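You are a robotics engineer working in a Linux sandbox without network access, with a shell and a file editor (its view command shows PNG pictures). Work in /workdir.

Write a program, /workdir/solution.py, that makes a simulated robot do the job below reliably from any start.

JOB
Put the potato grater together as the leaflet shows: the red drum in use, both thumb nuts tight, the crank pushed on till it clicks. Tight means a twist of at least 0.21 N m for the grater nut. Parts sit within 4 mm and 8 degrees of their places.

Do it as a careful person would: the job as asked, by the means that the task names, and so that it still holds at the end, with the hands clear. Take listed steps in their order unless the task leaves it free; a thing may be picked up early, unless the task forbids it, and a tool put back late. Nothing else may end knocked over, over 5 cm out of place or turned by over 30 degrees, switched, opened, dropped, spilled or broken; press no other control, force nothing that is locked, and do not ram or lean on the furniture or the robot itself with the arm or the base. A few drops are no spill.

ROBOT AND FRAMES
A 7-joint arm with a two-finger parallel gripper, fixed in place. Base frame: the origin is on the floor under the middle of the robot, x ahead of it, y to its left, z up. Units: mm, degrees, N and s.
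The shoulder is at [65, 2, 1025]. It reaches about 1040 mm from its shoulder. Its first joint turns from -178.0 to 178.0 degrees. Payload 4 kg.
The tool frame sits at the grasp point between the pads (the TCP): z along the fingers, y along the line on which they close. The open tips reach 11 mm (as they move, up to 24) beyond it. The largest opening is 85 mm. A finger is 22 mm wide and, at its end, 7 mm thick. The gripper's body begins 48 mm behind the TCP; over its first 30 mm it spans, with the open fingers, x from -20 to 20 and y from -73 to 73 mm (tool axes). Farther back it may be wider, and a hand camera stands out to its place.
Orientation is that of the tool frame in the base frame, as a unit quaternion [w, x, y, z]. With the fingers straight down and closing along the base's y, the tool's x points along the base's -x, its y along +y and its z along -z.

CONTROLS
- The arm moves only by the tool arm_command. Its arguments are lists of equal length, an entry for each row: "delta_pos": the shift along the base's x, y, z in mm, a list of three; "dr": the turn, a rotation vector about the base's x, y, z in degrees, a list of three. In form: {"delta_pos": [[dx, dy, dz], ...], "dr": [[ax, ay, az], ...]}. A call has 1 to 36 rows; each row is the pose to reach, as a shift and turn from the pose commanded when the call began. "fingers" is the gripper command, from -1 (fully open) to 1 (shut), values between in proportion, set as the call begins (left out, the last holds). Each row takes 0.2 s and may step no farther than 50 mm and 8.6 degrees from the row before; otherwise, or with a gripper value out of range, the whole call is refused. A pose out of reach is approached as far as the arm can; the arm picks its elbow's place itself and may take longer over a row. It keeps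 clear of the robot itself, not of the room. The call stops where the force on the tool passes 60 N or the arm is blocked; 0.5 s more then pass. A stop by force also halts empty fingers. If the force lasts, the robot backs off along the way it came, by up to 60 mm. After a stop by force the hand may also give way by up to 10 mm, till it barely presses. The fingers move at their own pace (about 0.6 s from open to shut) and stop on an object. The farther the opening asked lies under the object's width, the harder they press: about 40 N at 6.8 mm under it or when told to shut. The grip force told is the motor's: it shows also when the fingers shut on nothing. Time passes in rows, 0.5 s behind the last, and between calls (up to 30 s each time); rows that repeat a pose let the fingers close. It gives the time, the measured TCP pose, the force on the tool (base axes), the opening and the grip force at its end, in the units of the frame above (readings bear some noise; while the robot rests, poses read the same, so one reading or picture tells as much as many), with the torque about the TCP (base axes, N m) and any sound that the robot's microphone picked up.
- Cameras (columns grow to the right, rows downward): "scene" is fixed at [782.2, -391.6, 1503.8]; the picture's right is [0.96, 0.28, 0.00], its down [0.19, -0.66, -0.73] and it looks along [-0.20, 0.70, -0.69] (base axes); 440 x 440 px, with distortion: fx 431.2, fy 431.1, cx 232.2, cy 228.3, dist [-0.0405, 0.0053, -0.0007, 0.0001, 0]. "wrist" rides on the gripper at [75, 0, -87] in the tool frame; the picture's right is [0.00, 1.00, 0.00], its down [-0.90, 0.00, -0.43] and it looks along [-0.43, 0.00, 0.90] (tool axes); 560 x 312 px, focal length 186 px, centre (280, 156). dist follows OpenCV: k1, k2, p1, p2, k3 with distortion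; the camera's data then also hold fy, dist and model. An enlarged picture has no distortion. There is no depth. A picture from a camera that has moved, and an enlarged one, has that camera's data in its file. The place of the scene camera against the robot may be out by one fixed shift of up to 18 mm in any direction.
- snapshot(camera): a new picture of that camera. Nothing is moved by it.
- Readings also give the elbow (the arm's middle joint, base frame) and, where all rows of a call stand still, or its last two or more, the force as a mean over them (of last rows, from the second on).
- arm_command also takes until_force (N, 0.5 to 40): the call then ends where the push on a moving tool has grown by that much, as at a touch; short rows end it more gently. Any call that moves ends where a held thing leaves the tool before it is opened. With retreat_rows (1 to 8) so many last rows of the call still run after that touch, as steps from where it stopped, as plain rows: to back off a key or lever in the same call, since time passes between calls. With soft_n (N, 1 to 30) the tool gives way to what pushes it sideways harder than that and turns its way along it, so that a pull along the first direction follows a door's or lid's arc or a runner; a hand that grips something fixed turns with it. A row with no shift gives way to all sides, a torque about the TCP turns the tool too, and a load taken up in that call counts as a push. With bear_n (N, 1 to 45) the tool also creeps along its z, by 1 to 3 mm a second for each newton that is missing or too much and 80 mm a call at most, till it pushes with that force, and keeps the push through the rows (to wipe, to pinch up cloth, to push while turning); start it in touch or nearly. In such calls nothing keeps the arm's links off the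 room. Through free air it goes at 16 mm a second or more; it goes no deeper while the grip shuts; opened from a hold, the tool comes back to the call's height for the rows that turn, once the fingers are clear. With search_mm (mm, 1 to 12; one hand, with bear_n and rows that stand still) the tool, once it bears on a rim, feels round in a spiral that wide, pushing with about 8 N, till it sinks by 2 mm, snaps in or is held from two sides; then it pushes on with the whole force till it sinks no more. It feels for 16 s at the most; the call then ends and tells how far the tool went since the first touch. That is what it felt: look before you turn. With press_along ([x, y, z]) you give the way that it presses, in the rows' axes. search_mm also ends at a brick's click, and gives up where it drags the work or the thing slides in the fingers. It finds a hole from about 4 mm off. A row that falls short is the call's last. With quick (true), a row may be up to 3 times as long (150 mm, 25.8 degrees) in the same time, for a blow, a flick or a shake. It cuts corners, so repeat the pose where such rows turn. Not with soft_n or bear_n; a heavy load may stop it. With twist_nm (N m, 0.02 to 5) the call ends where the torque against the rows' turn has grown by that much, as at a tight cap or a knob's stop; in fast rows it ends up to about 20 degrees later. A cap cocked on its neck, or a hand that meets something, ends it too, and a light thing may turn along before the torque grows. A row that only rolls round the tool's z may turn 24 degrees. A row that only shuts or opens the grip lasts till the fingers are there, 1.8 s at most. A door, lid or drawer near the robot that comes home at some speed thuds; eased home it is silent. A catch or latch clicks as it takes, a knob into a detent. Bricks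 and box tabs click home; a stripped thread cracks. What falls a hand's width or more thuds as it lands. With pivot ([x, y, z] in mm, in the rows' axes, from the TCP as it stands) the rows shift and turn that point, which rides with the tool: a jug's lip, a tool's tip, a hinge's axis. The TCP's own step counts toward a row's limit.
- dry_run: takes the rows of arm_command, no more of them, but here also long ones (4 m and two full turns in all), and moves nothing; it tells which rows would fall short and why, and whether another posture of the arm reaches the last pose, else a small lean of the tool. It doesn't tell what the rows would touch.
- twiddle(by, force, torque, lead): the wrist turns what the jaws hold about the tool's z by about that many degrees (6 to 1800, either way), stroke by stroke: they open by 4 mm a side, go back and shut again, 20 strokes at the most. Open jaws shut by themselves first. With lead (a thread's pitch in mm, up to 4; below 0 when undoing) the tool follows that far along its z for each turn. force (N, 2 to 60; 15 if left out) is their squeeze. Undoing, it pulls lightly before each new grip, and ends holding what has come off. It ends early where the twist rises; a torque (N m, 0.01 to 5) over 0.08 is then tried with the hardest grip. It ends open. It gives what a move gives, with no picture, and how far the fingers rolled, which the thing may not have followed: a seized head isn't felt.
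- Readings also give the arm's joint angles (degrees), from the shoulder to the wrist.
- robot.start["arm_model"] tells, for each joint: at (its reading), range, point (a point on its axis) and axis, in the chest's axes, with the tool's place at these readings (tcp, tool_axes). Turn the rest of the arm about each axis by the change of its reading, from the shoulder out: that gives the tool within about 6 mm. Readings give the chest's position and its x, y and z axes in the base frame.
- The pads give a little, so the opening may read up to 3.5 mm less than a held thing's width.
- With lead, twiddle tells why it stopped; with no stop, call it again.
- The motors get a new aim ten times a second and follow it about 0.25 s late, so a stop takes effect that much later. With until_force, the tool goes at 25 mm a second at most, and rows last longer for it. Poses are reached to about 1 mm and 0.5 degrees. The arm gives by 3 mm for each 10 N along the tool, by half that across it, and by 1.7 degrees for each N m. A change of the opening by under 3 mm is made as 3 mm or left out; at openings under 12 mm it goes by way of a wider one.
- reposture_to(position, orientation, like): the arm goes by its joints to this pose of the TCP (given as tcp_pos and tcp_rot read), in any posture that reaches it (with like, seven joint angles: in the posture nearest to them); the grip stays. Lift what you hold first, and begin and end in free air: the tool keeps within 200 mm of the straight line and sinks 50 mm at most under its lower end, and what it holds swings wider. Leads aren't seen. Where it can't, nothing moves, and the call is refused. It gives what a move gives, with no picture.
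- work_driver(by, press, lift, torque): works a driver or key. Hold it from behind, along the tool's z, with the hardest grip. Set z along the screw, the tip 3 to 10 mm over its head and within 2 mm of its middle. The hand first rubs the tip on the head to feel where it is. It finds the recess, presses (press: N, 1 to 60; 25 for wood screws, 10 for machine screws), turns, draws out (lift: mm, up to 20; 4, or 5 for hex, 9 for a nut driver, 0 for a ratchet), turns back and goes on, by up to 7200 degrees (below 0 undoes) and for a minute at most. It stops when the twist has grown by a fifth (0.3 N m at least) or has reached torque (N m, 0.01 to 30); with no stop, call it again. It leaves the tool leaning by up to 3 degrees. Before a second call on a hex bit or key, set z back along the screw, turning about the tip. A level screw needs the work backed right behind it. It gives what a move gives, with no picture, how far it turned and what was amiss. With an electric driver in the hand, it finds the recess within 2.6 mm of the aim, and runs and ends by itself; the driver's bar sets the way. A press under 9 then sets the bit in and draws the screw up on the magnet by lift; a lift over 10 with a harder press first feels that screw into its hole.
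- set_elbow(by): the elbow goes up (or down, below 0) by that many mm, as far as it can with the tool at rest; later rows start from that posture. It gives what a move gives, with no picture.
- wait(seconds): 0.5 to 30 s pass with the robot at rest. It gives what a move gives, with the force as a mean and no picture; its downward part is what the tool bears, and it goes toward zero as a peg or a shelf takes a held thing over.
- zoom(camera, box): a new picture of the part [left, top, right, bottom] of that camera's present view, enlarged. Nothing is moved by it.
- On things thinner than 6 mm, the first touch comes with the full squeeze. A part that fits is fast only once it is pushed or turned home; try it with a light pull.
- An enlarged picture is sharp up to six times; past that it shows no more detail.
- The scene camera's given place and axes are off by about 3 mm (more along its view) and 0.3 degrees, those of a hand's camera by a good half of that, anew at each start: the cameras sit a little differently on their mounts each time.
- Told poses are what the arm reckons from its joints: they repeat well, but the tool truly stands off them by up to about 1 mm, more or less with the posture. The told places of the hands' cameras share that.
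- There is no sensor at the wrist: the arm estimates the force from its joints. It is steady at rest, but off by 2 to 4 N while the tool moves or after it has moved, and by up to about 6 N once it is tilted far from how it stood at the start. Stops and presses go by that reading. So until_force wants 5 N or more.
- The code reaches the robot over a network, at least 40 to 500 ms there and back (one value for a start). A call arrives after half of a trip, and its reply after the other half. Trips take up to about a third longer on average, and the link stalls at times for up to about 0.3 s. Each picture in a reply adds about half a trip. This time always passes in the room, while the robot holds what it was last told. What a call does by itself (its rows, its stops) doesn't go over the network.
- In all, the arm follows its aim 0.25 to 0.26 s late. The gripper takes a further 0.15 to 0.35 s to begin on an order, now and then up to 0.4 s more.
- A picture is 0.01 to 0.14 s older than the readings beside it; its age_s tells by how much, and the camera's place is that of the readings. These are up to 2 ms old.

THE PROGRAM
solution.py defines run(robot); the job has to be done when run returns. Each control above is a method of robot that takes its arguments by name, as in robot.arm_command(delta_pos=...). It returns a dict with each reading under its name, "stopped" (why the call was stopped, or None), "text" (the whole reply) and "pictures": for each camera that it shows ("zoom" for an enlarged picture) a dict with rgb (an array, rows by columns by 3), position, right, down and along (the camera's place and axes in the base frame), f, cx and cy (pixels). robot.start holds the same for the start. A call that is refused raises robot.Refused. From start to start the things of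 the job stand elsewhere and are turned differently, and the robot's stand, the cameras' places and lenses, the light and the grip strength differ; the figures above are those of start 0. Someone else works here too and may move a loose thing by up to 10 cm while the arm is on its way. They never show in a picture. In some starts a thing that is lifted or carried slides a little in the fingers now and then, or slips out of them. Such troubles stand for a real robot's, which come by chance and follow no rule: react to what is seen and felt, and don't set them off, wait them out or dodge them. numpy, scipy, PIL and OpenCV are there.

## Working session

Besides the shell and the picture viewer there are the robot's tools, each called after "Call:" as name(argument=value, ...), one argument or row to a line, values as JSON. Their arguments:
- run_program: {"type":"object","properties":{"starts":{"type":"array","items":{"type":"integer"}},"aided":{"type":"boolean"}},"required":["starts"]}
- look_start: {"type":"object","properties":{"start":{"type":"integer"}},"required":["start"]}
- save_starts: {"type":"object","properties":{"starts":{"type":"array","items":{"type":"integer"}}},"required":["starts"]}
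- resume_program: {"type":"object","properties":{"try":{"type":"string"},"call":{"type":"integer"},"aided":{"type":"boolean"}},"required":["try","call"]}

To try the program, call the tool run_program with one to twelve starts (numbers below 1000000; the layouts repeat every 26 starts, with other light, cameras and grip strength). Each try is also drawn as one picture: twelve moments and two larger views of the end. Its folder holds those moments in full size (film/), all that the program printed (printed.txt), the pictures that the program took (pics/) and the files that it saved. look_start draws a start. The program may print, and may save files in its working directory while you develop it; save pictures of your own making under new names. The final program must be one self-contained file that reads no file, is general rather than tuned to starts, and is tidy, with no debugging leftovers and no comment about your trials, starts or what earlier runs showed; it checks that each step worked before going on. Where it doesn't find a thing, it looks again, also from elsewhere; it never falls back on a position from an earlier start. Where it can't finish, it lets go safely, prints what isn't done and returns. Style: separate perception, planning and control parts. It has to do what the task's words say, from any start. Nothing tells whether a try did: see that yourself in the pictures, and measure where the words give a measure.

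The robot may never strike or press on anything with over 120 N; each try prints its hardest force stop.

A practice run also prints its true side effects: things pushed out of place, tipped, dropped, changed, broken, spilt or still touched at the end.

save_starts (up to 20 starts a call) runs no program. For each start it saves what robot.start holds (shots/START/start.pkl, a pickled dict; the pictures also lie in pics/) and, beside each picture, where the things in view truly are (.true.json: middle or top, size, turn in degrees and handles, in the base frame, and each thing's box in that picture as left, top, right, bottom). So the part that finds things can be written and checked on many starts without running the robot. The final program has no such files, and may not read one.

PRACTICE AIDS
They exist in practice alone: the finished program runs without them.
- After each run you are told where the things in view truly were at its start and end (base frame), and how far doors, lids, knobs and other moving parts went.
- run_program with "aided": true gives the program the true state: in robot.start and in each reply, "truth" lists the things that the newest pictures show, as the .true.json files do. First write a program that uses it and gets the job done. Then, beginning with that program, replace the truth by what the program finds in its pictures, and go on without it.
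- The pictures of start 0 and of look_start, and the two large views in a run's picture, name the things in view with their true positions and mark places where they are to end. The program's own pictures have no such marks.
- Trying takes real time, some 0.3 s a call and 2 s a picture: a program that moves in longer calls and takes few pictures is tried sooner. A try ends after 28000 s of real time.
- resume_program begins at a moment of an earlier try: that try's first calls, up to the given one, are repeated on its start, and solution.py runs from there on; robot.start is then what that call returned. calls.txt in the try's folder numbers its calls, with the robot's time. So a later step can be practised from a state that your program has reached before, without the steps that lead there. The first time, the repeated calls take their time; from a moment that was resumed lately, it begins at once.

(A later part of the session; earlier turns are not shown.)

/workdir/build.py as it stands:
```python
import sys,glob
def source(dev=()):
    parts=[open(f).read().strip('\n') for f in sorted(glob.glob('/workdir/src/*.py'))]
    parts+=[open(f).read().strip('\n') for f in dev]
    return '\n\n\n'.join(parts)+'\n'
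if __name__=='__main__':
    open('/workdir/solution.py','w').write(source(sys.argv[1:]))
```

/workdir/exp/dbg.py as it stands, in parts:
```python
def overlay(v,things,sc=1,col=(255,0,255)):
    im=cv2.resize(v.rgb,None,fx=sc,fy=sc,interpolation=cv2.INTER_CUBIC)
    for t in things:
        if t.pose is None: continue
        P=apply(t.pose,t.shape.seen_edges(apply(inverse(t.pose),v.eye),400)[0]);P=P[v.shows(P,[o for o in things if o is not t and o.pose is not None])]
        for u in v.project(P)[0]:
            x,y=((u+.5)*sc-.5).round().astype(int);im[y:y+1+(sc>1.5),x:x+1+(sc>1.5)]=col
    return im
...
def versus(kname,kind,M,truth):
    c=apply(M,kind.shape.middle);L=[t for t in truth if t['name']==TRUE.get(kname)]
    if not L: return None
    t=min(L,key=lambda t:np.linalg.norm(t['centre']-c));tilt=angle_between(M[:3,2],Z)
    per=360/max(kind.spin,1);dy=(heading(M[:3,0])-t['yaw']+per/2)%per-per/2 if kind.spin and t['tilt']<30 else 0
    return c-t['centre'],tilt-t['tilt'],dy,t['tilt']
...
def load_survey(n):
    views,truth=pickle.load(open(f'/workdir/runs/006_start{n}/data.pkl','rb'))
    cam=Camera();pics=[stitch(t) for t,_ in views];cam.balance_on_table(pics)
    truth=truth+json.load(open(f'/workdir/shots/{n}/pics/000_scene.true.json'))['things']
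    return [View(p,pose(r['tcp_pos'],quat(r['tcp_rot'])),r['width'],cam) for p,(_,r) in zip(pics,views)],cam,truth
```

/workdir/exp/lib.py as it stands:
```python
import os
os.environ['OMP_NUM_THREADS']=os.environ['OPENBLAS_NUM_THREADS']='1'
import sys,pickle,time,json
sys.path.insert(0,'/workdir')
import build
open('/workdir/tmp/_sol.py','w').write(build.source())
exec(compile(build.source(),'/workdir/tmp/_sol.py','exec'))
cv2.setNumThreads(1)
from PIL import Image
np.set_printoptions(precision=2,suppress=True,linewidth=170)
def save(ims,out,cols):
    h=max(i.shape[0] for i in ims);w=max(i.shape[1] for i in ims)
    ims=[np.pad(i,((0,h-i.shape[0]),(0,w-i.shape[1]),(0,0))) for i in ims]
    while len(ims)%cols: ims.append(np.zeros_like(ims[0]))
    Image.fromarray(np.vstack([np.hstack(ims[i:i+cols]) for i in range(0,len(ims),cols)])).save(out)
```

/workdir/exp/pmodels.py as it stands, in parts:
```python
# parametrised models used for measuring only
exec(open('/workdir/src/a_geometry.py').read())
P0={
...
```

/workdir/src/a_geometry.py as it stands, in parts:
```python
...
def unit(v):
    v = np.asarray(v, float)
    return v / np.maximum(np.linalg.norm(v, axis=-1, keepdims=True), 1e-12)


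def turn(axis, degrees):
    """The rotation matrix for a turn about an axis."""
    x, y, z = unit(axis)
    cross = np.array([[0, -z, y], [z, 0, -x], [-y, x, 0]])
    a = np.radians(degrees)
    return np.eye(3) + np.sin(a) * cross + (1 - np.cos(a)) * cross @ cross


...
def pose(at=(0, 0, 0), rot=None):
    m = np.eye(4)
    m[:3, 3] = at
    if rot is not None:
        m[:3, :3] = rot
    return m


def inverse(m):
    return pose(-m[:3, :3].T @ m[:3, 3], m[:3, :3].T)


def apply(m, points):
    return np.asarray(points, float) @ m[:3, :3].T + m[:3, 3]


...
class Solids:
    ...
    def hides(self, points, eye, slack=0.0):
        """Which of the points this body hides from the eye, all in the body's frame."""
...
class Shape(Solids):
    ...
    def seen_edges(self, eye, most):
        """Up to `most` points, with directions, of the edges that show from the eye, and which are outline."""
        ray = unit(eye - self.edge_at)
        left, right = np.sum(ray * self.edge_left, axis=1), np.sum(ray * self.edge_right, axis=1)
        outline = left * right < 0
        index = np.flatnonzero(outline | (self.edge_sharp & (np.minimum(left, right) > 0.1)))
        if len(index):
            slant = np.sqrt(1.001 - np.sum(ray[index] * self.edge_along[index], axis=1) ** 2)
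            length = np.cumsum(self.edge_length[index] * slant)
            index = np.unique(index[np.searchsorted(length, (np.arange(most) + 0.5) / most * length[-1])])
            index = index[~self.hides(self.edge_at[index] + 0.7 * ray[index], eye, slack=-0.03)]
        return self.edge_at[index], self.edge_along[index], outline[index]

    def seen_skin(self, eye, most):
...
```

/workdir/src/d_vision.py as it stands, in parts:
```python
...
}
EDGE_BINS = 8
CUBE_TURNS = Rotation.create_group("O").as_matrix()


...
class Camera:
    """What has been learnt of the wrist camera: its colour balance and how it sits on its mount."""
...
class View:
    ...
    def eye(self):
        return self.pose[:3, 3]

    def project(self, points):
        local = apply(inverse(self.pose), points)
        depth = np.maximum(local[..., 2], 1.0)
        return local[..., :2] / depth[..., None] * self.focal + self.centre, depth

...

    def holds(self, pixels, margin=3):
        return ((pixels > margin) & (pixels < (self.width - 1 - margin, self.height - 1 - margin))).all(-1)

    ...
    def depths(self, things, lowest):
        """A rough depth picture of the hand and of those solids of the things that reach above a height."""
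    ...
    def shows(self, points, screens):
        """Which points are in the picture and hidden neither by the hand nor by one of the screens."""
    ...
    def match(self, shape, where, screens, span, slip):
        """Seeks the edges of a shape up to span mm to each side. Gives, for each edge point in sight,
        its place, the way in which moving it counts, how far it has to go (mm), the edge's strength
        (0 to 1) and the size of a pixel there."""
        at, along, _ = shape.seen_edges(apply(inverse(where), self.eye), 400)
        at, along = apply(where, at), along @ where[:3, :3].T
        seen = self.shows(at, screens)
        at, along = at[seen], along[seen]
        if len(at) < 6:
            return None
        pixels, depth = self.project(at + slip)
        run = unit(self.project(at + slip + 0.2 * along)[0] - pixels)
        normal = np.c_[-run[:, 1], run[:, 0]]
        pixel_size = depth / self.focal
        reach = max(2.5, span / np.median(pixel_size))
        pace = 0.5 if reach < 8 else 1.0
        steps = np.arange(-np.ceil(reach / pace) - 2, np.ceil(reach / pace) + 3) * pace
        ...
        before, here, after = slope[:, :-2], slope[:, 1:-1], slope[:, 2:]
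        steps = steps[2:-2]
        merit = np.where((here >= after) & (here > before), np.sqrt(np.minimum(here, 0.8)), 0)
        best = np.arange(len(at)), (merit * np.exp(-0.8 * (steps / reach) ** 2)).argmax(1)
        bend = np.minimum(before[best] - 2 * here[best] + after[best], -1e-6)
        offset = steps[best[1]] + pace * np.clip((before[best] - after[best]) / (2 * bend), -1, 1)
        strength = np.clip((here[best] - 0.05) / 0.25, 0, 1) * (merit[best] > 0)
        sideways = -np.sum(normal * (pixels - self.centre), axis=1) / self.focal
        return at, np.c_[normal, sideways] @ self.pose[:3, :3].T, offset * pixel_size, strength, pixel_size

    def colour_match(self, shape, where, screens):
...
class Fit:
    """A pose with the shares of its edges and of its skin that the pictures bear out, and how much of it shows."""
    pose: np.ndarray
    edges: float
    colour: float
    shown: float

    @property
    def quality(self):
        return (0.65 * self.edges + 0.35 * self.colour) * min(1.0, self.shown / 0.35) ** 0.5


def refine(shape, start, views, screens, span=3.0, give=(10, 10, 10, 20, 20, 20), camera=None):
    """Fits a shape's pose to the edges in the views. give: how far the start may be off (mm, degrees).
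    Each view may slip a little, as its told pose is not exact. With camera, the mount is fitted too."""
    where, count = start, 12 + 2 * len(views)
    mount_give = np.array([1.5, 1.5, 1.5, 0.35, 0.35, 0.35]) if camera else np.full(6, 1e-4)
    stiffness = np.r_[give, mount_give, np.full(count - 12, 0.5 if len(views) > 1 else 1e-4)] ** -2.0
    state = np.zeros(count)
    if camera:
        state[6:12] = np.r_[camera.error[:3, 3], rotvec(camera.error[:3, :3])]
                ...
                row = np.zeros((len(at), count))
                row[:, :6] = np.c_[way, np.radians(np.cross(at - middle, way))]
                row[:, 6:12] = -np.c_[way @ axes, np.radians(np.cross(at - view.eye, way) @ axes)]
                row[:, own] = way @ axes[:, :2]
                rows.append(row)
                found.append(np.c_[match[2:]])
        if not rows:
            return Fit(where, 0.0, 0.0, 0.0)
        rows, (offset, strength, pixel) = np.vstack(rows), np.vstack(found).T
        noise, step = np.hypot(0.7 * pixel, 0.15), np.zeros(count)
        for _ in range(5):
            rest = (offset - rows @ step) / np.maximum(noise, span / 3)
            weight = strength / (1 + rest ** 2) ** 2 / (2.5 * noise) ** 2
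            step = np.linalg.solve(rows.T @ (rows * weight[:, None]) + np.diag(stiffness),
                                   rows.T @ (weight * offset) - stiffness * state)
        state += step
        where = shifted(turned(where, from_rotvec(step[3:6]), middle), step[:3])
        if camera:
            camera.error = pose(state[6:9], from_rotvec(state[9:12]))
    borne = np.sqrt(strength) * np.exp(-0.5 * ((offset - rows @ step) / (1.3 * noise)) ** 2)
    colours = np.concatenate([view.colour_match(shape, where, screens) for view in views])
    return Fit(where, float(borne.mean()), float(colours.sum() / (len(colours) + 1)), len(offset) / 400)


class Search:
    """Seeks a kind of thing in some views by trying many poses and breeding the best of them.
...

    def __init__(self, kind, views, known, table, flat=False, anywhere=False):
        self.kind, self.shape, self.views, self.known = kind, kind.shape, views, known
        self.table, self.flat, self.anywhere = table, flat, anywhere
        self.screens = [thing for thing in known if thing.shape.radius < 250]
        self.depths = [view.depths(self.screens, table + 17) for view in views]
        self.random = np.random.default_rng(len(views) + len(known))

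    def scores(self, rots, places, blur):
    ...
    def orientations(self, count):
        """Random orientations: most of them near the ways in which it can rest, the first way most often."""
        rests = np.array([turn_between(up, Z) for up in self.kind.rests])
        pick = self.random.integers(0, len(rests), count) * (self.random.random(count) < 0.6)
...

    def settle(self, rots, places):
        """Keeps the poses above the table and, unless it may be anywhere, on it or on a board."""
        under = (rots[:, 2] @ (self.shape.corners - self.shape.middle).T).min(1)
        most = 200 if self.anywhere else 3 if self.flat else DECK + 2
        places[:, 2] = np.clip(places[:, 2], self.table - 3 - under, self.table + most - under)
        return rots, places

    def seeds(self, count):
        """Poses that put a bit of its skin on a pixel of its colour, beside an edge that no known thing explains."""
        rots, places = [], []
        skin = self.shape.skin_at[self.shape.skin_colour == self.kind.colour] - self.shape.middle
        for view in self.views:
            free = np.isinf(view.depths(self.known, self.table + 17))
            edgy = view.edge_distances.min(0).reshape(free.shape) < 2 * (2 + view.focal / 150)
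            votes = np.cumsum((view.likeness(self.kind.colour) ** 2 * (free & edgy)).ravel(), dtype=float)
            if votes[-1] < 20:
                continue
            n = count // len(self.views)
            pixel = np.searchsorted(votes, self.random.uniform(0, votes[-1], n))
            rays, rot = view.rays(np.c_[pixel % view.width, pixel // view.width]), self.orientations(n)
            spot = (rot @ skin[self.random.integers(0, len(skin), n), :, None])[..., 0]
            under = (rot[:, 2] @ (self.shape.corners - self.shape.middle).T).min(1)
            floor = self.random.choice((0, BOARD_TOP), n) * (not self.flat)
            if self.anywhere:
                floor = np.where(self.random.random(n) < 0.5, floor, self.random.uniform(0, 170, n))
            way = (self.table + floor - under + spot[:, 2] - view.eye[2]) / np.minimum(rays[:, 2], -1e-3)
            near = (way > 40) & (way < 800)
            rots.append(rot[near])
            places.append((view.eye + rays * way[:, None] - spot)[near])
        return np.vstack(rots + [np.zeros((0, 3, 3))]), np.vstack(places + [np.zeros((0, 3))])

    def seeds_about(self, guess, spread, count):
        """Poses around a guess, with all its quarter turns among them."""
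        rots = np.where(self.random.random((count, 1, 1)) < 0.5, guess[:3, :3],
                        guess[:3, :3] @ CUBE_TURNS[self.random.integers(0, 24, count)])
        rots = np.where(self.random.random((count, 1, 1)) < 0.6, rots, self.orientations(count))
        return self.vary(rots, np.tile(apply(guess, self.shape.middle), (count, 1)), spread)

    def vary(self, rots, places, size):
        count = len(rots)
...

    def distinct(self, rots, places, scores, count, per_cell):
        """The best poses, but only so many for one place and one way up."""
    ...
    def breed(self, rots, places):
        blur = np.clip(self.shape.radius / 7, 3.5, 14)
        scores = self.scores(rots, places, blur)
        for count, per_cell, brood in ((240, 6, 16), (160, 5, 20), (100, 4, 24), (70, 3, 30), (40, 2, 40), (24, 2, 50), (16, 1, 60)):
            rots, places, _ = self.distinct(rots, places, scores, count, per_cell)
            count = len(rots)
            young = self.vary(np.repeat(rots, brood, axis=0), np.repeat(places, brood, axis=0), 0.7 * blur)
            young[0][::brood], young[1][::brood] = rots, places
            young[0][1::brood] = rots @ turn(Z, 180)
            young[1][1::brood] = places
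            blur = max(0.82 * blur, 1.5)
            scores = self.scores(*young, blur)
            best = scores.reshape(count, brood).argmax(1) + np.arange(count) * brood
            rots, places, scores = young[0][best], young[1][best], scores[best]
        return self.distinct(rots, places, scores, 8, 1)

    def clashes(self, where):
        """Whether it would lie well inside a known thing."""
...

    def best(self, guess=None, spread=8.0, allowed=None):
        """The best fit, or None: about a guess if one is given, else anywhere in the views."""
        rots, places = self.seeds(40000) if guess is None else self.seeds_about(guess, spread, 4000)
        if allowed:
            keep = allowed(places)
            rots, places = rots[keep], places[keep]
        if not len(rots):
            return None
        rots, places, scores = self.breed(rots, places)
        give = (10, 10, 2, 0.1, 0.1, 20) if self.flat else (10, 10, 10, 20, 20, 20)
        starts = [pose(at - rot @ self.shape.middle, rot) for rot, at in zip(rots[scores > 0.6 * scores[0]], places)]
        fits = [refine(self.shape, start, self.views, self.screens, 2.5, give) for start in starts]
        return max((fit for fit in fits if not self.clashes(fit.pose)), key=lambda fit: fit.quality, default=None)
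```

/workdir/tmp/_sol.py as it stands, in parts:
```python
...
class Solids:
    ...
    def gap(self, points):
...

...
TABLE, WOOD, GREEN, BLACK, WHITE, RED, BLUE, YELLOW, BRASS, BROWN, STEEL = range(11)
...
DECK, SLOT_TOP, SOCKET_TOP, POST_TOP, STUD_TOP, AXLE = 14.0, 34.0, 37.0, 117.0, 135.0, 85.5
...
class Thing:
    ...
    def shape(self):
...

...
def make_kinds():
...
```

View /workdir/tmp/a.png

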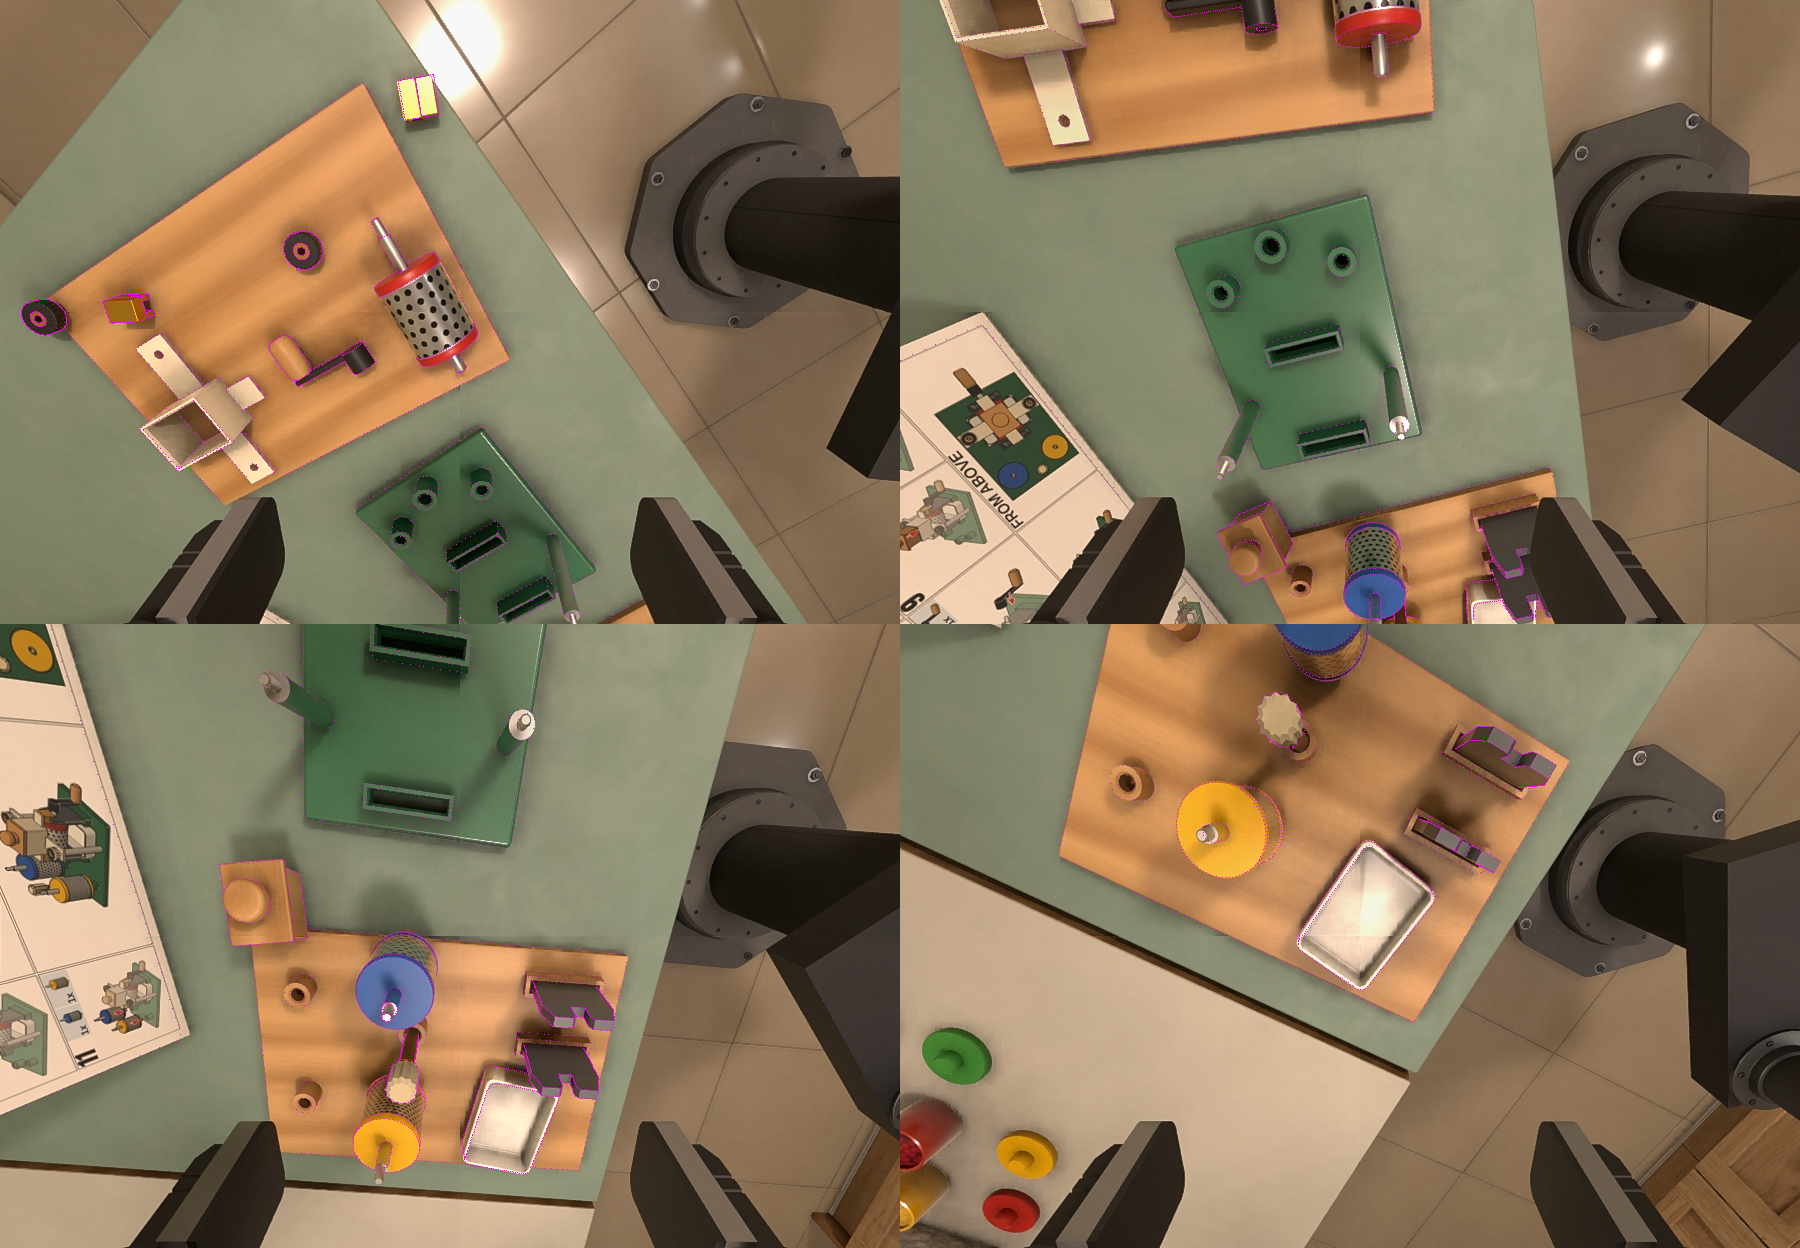

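```bash
cd /workdir && python3 - <<'EOF'
def sub(f,*pairs):
    s=open(f).read()
    for a,b in zip(pairs[::2],pairs[1::2]):
        assert s.count(a)==1,(s.count(a),a)
        s=s.replace(a,b)
    open(f,'w').write(s)
open('exp/ed.py','w').write('''def sub(f,*pairs):
    s=open(f).read()
    for a,b in zip(pairs[::2],pairs[1::2]):
        assert s.count(a)==1,(s.count(a),a)
        s=s.replace(a,b)
    open(f,'w').write(s)
''')
sub('src/a_geometry.py',
'''that show from the eye, and which are outline."""''','''that show from the eye, and the length each stands for."""''',
'''        if len(index):
            slant = np.sqrt(1.001 - np.sum(ray[index] * self.edge_along[index], axis=1) ** 2)
            length = np.cumsum(self.edge_length[index] * slant)
            index = np.unique(index[np.searchsorted(length, (np.arange(most) + 0.5) / most * length[-1])])
            index = index[~self.hides(self.edge_at[index] + 0.7 * ray[index], eye, slack=-0.03)]
        return self.edge_at[index], self.edge_along[index], outline[index]
''','''        if not len(index):
            return np.zeros((0, 3)), np.zeros((0, 3)), np.zeros(0)
        slant = np.sqrt(1.001 - np.sum(ray[index] * self.edge_along[index], axis=1) ** 2)
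        length = np.cumsum(self.edge_length[index] * slant)
        index, shares = np.unique(index[np.searchsorted(length, (np.arange(most) + 0.5) / most * length[-1])], return_counts=True)
        free = ~self.hides(self.edge_at[index] + 0.7 * ray[index], eye, slack=-0.03)
        return self.edge_at[index[free]], self.edge_along[index[free]], shares[free] * length[-1] / most
''')
sub('src/d_vision.py',
'''        (0 to 1) and the size of a pixel there."""
        at, along, _ = shape''','''        (0 to 1), the size of a pixel there and the length of edge that it stands for."""
        at, along, length = shape''',
'''        at, along = at[seen], along[seen]
''','''        at, along, length = at[seen], along[seen], length[seen]
''','strength, pixel_size\n','strength, pixel_size, length\n',
'''    """A pose with the shares of its edges and of its skin that the pictures bear out, and how much of it shows."""''',
'''    """A pose, the shares of its edges and skin that the pictures bear out, and its edges in sight (in its radii)."""''',
'''        return (0.65 * self.edges + 0.35 * self.colour) * min(1.0, self.shown / 0.35) ** 0.5
''','''        return (0.65 * self.edges + 0.35 * self.colour) * min(1.0, self.shown / 3) ** 0.5

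    @property
    def evidence(self):
        """For choosing between poses: edges that are there count for one, missing ones against it."""
        return max(self.edges - 0.42, 0.01) * self.shown ** 0.8 * (0.15 + self.colour)
''','(offset, strength, pixel) =','(offset, strength, pixel, length) =',
'''    return Fit(where, float(borne.mean()), float(colours.sum() / (len(colours) + 1)), len(offset) / 400)''',
'''    return Fit(where, borne @ length / length.sum(), colours.sum() / (len(colours) + 1), length.sum() / shape.radius)''',
'''        self.random = np.random.default_rng(len(views) + len(known))
''','''        self.tinted = self.shape.skin_at[self.shape.skin_colour == kind.colour] - self.shape.middle
        self.random = np.random.default_rng(len(views) + len(known))
''',
'''        skin = self.shape.skin_at[self.shape.skin_colour == self.kind.colour] - self.shape.middle
''','',
'(rot @ skin[self.random.integers(0, len(skin), n), :, None])','(rot @ self.tinted[self.random.integers(0, len(self.tinted), n), :, None])',
'''        """Poses around a guess, with all its quarter turns among them."""
        rots = np.where(self.random.random((count, 1, 1)) < 0.5, guess[:3, :3],
                        guess[:3, :3] @ CUBE_TURNS[self.random.integers(0, 24, count)])
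        rots = np.where(self.random.random((count, 1, 1)) < 0.6, rots, self.orientations(count))
        return self.vary(rots, np.tile(apply(guess, self.shape.middle), (count, 1)), spread)
''','''        """Poses around a guess."""
        rots = np.where(self.random.random((count, 1, 1)) < 0.5, guess[:3, :3], self.orientations(count))
        return self.vary(rots, np.tile(apply(guess, self.shape.middle), (count, 1)), spread)

    def look_alikes(self, rots, places):
        """The poses turned by all quarter turns about the middle of their coloured part."""
        turns = CUBE_TURNS[CUBE_TURNS[:, 2, 2] > 0.9] if self.flat else CUBE_TURNS
        pivot = (self.tinted.min(0) + self.tinted.max(0)) / 2
        others = rots[:, None] @ turns
        return self.settle(others.reshape(-1, 3, 3), ((places + rots @ pivot)[:, None] - others @ pivot).reshape(-1, 3))
''',
'''        for count, per_cell, brood in ((240, 6, 16), (160, 5, 20), (100, 4, 24), (70, 3, 30), (40, 2, 40), (24, 2, 50), (16, 1, 60)):
            rots, places, _ = self.distinct(rots, places, scores, count, per_cell)
            count = len(rots)
''','''        rounds = ((240, 6, 16), (160, 5, 20), (100, 4, 24), (70, 3, 30), (50, 2, 40), (36, 2, 50), (24, 1, 60), (16, 1, 60))
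        for number, (count, per_cell, brood) in enumerate(rounds):
            rots, places, _ = self.distinct(rots, places, scores, count, per_cell)
            if number in (3, 6):
                alike = self.look_alikes(rots[:2], places[:2])
                rots, places = np.vstack([rots, alike[0]]), np.vstack([places, alike[1]])
            count = len(rots)
''','''            young[0][1::brood] = rots @ turn(Z, 180)
            young[1][1::brood] = places
''','',
'''        return max((fit for fit in fits if not self.clashes(fit.pose)), key=lambda fit: fit.quality, default=None)''',
'''        return max((fit for fit in fits if not self.clashes(fit.pose)), default=None,
                   key=lambda fit: fit.evidence * (1 + 0.08 * (fit.pose[2, :3] @ self.kind.rests[0] > 0.8)))''')
EOF
(python3 exp/t2.py 0 1 2 3 4 5 > tmp/o1 2>&1 & python3 exp/t2.py 6 7 8 9 10 11 > tmp/o2 2>&1; wait); cat tmp/o1 tmp/o2 | grep -v leaflet | sed 's/array//'
```

```text
start 0 [134. 136. 109.]
[-0.43 -0.22 -0.13] [ 0.06 -0.06 -0.14] 742.1218569565569
start 1 [140. 141. 116.]
[-0.01  0.41  0.16] [-0.06 -0.16  0.19] 738.8310654513076
start 2 [105. 106.  82.]
[-1.44 -0.13 -0.12] [-0.07 -0.02  0.01] 740.1343285271885
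start 3 [119. 119.  90.]
[-1.34 -0.14 -0.19] [ 0.06 -0.14 -0.08] 740.4882748040397
block         q0.75 e0.65 c0.92 s15.9 0.8s (([ 281. , 1228.6,    5.3]), 158, -19, 0) BAD
start 4 [105. 121. 107.]
[-0.28 -0.13 -0.05] [ 0.06  0.1  -0.02] 741.2029631971724
start 5 [114. 123. 101.]
[0.21 0.06 0.01] [ 0.01 -0.06 -0.01] 742.5511137771491
start 6 [113. 116.  90.]
[-0.3   0.1   0.06] [-0.07 -0.03  0.08] 741.0027639721443
nut           q0.69 e0.62 c0.81 s32.3 1.1s (([-736.8,  275.8,   -1. ]), 122, 0, 0) BAD
block         q0.66 e0.72 c0.56 s26.2 1.0s (([  0.8, 478.4,   0.1]), 15, 61, 0) BAD
start 7 [105. 108.  90.]
[-0.05 -0.04 -0.12] [ 0.06 -0.17 -0.12] 740.871583051583
brush         q0.87 e0.87 c0.87 s4.3 0.8s (([-4.6,  2.3,  0.5]), 3, 0, 0) BAD
pusher        q0.77 e0.67 c0.96 s15.5 0.9s (([-4.1,  1.2, -3.5]), 3, 0, 0) BAD
nut           q0.69 e0.59 c0.89 s33.8 1.1s (([-850.1,  116.8,  -11.2]), 23, 0, 0) BAD
block         q0.71 e0.69 c0.75 s15.4 0.8s (([-0.6,  1.9,  1.5]), 87, 1, 0) BAD
start 8 [115. 116.  91.]
[ 1.21 -0.03  0.09] [-0.05  0.17 -0.  ] 739.5774290634047
crank         q0.57 e0.55 c0.61 s12.7 1.2s (([-421.4,  487.7,   -3.4]), -4, 0, 90) BAD
block         q0.74 e0.69 c0.82 s23.6 0.9s (([-0.1, -1.1,  4.7]), 121, -6, 0) BAD
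start 9 [ 98. 107.  92.]
[-1.49 -0.39 -0.33] [ 0.11 -0.1  -0.23] 739.9290466501908
block         q0.75 e0.75 c0.73 s17.2 0.8s (([0.2, 0.1, 0.7]), 22, -86, 0) BAD
start 10 [120. 121.  95.]
[-0.85 -0.26 -0.1 ] [-0.14  0.08 -0.05] 742.3291012526855
block         q0.84 e0.80 c0.93 s13.7 0.9s (([ 2.5, -1.6,  0.4]), 10, 0, 0) BAD
start 11 [107. 114.  97.]
[-0.71 -0.23 -0.16] [ 0.1   0.01 -0.11] 741.8525556227422
```

```bash
cd /workdir
python3 - <<'EOF'
exec(open('exp/ed.py').read())
sub('src/d_vision.py',
'''and its edges in sight (in its radii)."""''','''and its edges in sight (radii a view)."""''',
'''colours.sum() / (len(colours) + 1), length.sum() / shape.radius)''','''colours.sum() / (len(colours) + 1),
               length.sum() / shape.radius / len(found) ** 0.7)''',
'''    def __init__(self, kind, views, known, table, flat=False, anywhere=False):
        self.kind, self.shape, self.views, self.known = kind, kind.shape, views, known
        self.table, self.flat, self.anywhere = table, flat, anywhere
''','''    def __init__(self, kind, views, known, table, heights):
        """heights: the least and the most that its lowest point may lie above the table."""
        self.kind, self.shape, self.views, self.known = kind, kind.shape, views, known
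        self.table, self.heights, self.flat = table, heights, len(kind.rests) == 1
''',
'''        """Keeps the poses above the table and, unless it may be anywhere, on it or on a board."""
''','''        """Keeps the poses within the heights."""
''','''        most = 200 if self.anywhere else 3 if self.flat else DECK + 2
        places[:, 2] = np.clip(places[:, 2], self.table - 3 - under, self.table + most - under)
''','''        places[:, 2] = np.clip(places[:, 2], *(self.table + height - under for height in self.heights))
''',
'''    def seeds(self, count):''','''    def seeds(self, count, allowed):''',
'''            if votes[-1] < 20:
                continue
            n = count // len(self.views)
            pixel = np.searchsorted(votes, self.random.uniform(0, votes[-1], n))
            rays, rot = view.rays(np.c_[pixel % view.width, pixel // view.width]), self.orientations(n)
''','''            if votes[-1] < 20:
                continue
            pixel = np.searchsorted(votes, self.random.uniform(0, votes[-1], 6 * count // len(self.views)))
            rays = view.rays(np.c_[pixel % view.width, pixel // view.width])
            rays = rays[allowed(view.meets(rays, self.table + 20))][:count // len(self.views)]
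            n = len(rays)
            if n < 20:
                continue
            rot = self.orientations(n)
''',
'''            if self.anywhere:
                floor = np.where(self.random.random(n) < 0.5, floor, self.random.uniform(0, 170, n))
            way = (self.table + floor - under + spot[:, 2] - view.eye[2]) / np.minimum(rays[:, 2], -1e-3)
            near = (way > 40) & (way < 800)
            rots.append(rot[near])
            places.append((view.eye + rays * way[:, None] - spot)[near])
''','''            floor = np.where(self.random.random(n) < 0.6, floor, self.random.uniform(*self.heights, n))
            place = view.meets(rays, self.table + floor - under + spot[:, 2]) - spot
            near = allowed(place) & (np.linalg.norm(place - view.eye, axis=1) < 900)
            rots.append(rot[near])
            places.append(place[near])
''',
'''    def holds(self, pixels, margin=3):''','''    def meets(self, rays, height):
        return self.eye + rays * ((height - self.eye[2]) / np.minimum(rays[:, 2], -1e-3))[:, None]

    def holds(self, pixels, margin=3):''',
'''    def best(self, guess=None, spread=8.0, allowed=None):
        """The best fit, or None: about a guess if one is given, else anywhere in the views."""
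        rots, places = self.seeds(40000) if guess is None else self.seeds_about(guess, spread, 4000)
        if allowed:
            keep = allowed(places)
            rots, places = rots[keep], places[keep]
        if not len(rots):
            return None
        rots, places, scores = self.breed(rots, places)
        give = (10, 10, 2, 0.1, 0.1, 20) if self.flat else (10, 10, 10, 20, 20, 20)
''','''    def best(self, rots, places):
        """The best fit that comes of some seeds, or None."""
        if not len(rots):
            return None
        rots, places, scores = self.breed(rots, places)
        give = FLAT if self.flat else FREE
''',
'give=(10, 10, 10, 20, 20, 20), camera','give=FREE, camera',
'''EDGE_BINS = 8
''','''EDGE_BINS = 8
FREE, FLAT = (10, 10, 10, 20, 20, 20), (10, 10, 3, 0.1, 0.1, 20)
''')
EOF
cat > src/e_scene.py <<'EOF'
class Scene:
    """What is known of the table and of the things on it."""

    FOUND = 0.62
    ON_TOP, ANYWHERE = (-3, DECK + 3), (-3, 200)

    def __init__(self):
        self.camera = Camera()
        self.table, self.rim = None, None
        self.things = [Thing(name, kind) for name, kind in make_kinds().items()
                       for _ in range(2 if name in ("plate", "block", "nut") else 1)]
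        self.base = self.things[0]
        self.fitted = {}

    def named(self, name):
        return [thing for thing in self.things if thing.name == name]

    def others(self, *left_out):
        return [thing for thing in self.things if thing.pose is not None and thing not in left_out]

    def screens(self, *left_out):
        return [thing for thing in self.others(*left_out) if thing.name != "leaflet"]

    def inside_rim(self, points):
        """How far the points lie within the table's rim."""
        return -(points[:, :2] @ self.rim[:, :2].T + self.rim[:, 2]).max(1)

    def find_table(self, views):
        """The table's height is that at which the views agree best on where its colour is."""
        middle = np.mean([view.eye[:2] for view in views], axis=0)
        axis = np.arange(-900, 900, 8.0)
        cells = np.stack(np.meshgrid(middle[0] + axis, middle[1] + axis, indexing="ij"), -1).reshape(-1, 2)
        maps = [np.where(np.isinf(view.depths([], 0)), cv2.blur(view.likeness(TABLE), (5, 5)), np.nan) for view in views]

        def from_above(height):
            layers = []
            for view, likeness in zip(views, maps):
                pixels, depth = view.project(np.c_[cells, np.full(len(cells), height)])
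                columns, rows = pixels.clip(0, (view.width - 1, view.height - 1)).astype(int).T
                layers.append(np.where(depth < 800, likeness[rows, columns], np.nan))
            seen = ~np.isnan(layers)
            layers, count = np.nan_to_num(layers), seen.sum(0)
            mean = layers.sum(0) / np.maximum(count, 1)
            return mean, np.sum(seen * (layers - mean) ** 2) / np.sum(layers[:, count > 1])

        heights = views[0].eye[2] - np.arange(280, 600, 10.0)
        self.table = min(heights, key=lambda height: from_above(height)[1])
        top = ndimage.binary_opening((from_above(self.table)[0] > 0.6).reshape(len(axis), -1), iterations=2)
        labels, _ = ndimage.label(ndimage.binary_dilation(top, iterations=8))
        sizes = np.bincount(labels[top])
        self.rim = ConvexHull(cells[(top & (sizes[labels] > 0.15 * sizes.max())).ravel()]).equations

    def put(self, thing, where):
        """Notes a thing's pose; what is fitted to the base moves with it."""
        if thing is self.base and thing.pose is not None:
            for part in self.fitted.values():
                part.pose = where @ inverse(thing.pose) @ part.pose
        if not thing.kind.spin:
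            level = np.cross(Z, where[:3, 2]) if abs(where[2, 2]) < 0.999 else self.base.pose[:3, 0]
            across = unit(np.cross(where[:3, 2], level))
            where = pose(where[:3, 3], np.c_[np.cross(across, where[:3, 2]), across, where[:3, 2]])
        thing.pose = where

    def accept(self, thing, fit):
        good = fit is not None and fit.quality > self.FOUND
        if good:
            self.put(thing, fit.pose)
        return good

    def search(self, thing, views, heights):
        return Search(thing.kind, views, self.others(thing), self.table, heights)

    def find(self, thing, views, heights=ON_TOP, beyond_rim=20):
        """Seeks a thing all over the views."""
        search = self.search(thing, views, (-3, 3) if len(thing.kind.rests) == 1 else heights)
        beyond_rim += 100 * (thing.kind.colour in (RED, BLUE, YELLOW))
        return self.accept(thing, search.best(*search.seeds(40000, lambda at: self.inside_rim(at) > -beyond_rim)))

    def find_near(self, thing, views, guess, spread=6.0):
        """Seeks a thing about a guess, in any orientation."""
        lowest = apply(guess, thing.shape.corners)[:, 2].min() - self.table
        search = self.search(thing, views, (-3, lowest + 30))
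        return self.accept(thing, search.best(*search.seeds_about(guess, spread, 4000)))

    def fit(self, thing, views, span=3.0, give=None):
        give = give or (FLAT if len(thing.kind.rests) == 1 else FREE)
        return refine(thing.shape, thing.pose, views, self.screens(thing), span, give)

    def find_base(self, views):
        search = self.search(self.base, views, (-20, 15))
        found = self.accept(self.base, search.best(*search.seeds(40000, lambda at: self.inside_rim(at) > 0)))
        if found:
            self.table = self.base.pose[2, 3]
        return found

    def calibrate(self, views):
        """Learns how the camera sits, and the table's height, from views of the base from several sides."""
        self.put(self.base, refine(self.base.shape, self.base.pose, views, self.screens(self.base), 4,
                                   (10, 10, 10, 0.1, 0.1, 5), self.camera).pose)
        self.table = self.base.pose[2, 3]

    def find_missing(self, views, heights=ON_TOP):
        for thing in self.things:
            if thing.pose is None:
                self.find(thing, views, heights)

    def review(self, views, *left_out):
        """Checks the loose things that the views show well, and seeks those that are not where they were."""
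        gone = []
        for thing in self.others(self.base, *left_out, *self.fitted.values()):
            spots = apply(thing.pose, thing.shape.skin_at[:60])
            if thing.name == "leaflet" or max(view.shows(spots, self.screens(thing)).mean() for view in views) < 0.5:
                continue
            fit = self.fit(thing, views, give=(3, 3, 2, 0.1, 0.1, 3) if len(thing.kind.rests) == 1 else (3, 3, 3, 5, 5, 5))
            if not self.accept(thing, fit) and fit.quality < 0.5 and fit.shown > 3:
                gone.append(thing)
        return gone

    def clearance(self, body, where, things, enough):
        """How near a body comes to the table and to the things, up to enough."""
        vertices = apply(where, body.vertices)
        least, back = min(enough, vertices[:, 2].min() - self.table), inverse(where)
        for thing in things:
            shape, relative = thing.shape, back @ thing.pose
            if least < -3 or body.gap(apply(relative, shape.middle)[None])[0] > shape.radius + least:
                continue
            for one, points in ((body, apply(relative, shape.wire)), (shape, apply(inverse(relative), body.vertices))):
                margin = max(least, 0)
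                points = points[((points > one.low - margin) & (points < one.high + margin)).all(1)]
                if len(points):
                    least = min(least, one.gap(points).min())
        return float(least)
EOF
cat > exp/t2.py <<'EOF'
exec(open('/workdir/exp/lib.py').read());exec(open('/workdir/exp/dbg.py').read())
for n in map(int,sys.argv[1:]):
    views,cam,truth=load_survey(n);S=Scene();S.camera=cam;t=time.time()
    S.find_table(views);z=S.table;S.find_base(views);out=f'start {n} table {z:.0f} {S.table:.1f} {time.time()-t:.1f}s area rim {len(S.rim)} '
    acc=S.accept;Q={}
    def a(th,f): Q[th]=f;return acc(th,f)
    S.accept=a
    S.find_missing(views)
    for th in S.things[1:]:
        f=Q[th];out+=f' {th.name[:3]}{f.quality*100:.0f}' if f else ' NONE'
    print(out,round(time.time()-t))
    for th in S.things[1:]:
        f=Q[th]
        if f is None: continue
        v=versus(th.name,th.kind,f.pose,truth)
        if v and (np.abs(v[0]).max()>5 or abs(v[1])>8 or abs(v[2])>6): print(f'   {th.name:13} q{f.quality:.2f} e{f.edges:.2f} c{f.colour:.2f} s{f.shown:.1f}',v[0].round(1),round(v[1]),round(v[2]),v[3],S.inside_rim(apply(f.pose,th.shape.middle)[None]))
    save([overlay(v,S.things)[:,100:1000] for v in views[1:5]],'tmp/a.png',2)
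    pickle.dump((S.table,S.rim,[t.pose for t in S.things]),open(f'tmp/world{n}.pkl','wb'))
EOF
(python3 exp/t2.py 0 1 2 3 4 5 > tmp/o1 2>&1 & python3 exp/t2.py 6 7 8 9 10 11 > tmp/o2 2>&1; wait); cat tmp/o1 tmp/o2
```

```text
start 0 table 748 742.5 2.5s area rim 12  soc70 par80 lea65 red78 blu85 yel80 chu86 dis83 pla92 pla89 bru63 cra81 pus77 nut82 nut84 blo77 blo78 18
start 1 table 747 739.2 1.9s area rim 13  soc61 par80 lea68 red79 blu89 yel82 chu85 dis77 pla71 pla77 bru69 cra82 pus81 nut86 nut85 blo81 blo80 19
start 2 table 748 740.7 2.1s area rim 10  soc69 par82 lea69 red79 blu87 yel78 chu86 dis70 pla91 pla90 bru56 cra84 pus76 nut81 nut78 blo85 blo80 19
start 3 table 748 741.7 2.1s area rim 10  soc68 par80 lea67 red80 blu86 yel80 chu83 dis81 pla92 pla92 bru66 cra86 pus80 nut86 nut80 blo74 blo88 19
   block         q0.88 e0.89 c0.85 s6.0 [ 3.6  2.8 -6.1] 5 0 0 [41.18]
start 4 table 748 741.1 2.0s area rim 10  soc70 par82 lea70 red80 blu87 yel81 chu86 dis79 pla92 pla86 bru70 cra87 pus78 nut81 nut85 blo81 blo83 20
start 5 table 748 742.8 2.1s area rim 11  soc68 par80 lea68 red72 blu85 yel84 chu82 dis86 pla88 pla86 bru66 cra83 pus82 nut85 nut77 blo78 blo72 19
   block         q0.72 e0.68 c0.79 s9.9 [-0.1 -2.1  6.5] 4 0 0 [94.72]
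start 6 table 748 740.8 2.5s area rim 11  soc70 par83 lea67 red79 blu79 yel78 chu84 dis86 pla90 pla87 bru69 cra84 pus77 nut80 nut75 blo77 blo71 20
   block         q0.77 e0.77 c0.76 s12.0 [ 3.7 -0.2 -0. ] 17 1 0 [102.14]
start 7 table 748 741.9 1.8s area rim 13  soc71 par80 lea62 red80 blu86 yel88 chu84 dis87 pla90 pla89 bru71 cra83 pus78 nut81 nut84 blo86 blo76 17
   brush         q0.71 e0.86 c0.88 s2.0 [-5.2  1.3  1.5] 3 0 0 [209.66]
   block         q0.76 e0.74 c0.79 s7.7 [-1.1  2.2 12.6] 16 0 0 [31.15]
start 8 table 738 738.5 1.8s area rim 11  soc72 par82 lea64 red73 blu80 yel78 chu80 dis82 pla86 pla89 bru73 cra85 pus81 nut80 nut83 blo80 blo77 18
   yellow drum   q0.78 e0.74 c0.85 s6.8 [-0.7  5.6 -2.4] 0 0 99 [33.28]
   nut           q0.80 e0.90 c0.62 s7.8 [ 6.7  2.  -3.2] 1 0 0 [109.5]
   nut           q0.83 e0.93 c0.64 s6.6 [ 7.1  2.7 -2.8] 2 0 0 [113.29]
   block         q0.80 e0.76 c0.87 s12.1 [ 5.8  1.4 -1.6] 2 1 0 [159.24]
   block         q0.77 e0.80 c0.71 s9.0 [ 5.1  0.3 -2.1] -2 0 90 [40.9]
start 9 table 748 741.3 2.1s area rim 9  soc63 par81 lea64 red79 blu86 yel75 chu79 dis80 pla88 pla87 bru66 cra85 pus77 nut80 nut81 blo71 blo76 21
   pusher        q0.77 e0.69 c0.92 s7.6 [-2.5  0.8  5.9] 1 1 0 [165.4]
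   block         q0.71 e0.69 c0.73 s11.5 [-2.   3.3  1.7] -10 0 31 [48.65]
   block         q0.76 e0.75 c0.77 s10.2 [-3.6  3.1  9.9] 4 0 0 [72.45]
start 10 table 748 741.9 2.0s area rim 9  soc69 par84 lea69 red79 blu85 yel86 chu86 dis90 pla91 pla89 bru63 cra84 pus81 nut81 nut82 blo85 blo84 20
start 11 table 747 742.4 2.0s area rim 13  soc64 par80 lea73 red68 blu72 yel80 chu79 dis73 pla81 pla80 bru56 cra74 pus69 nut75 nut79 blo73 blo71 20
```

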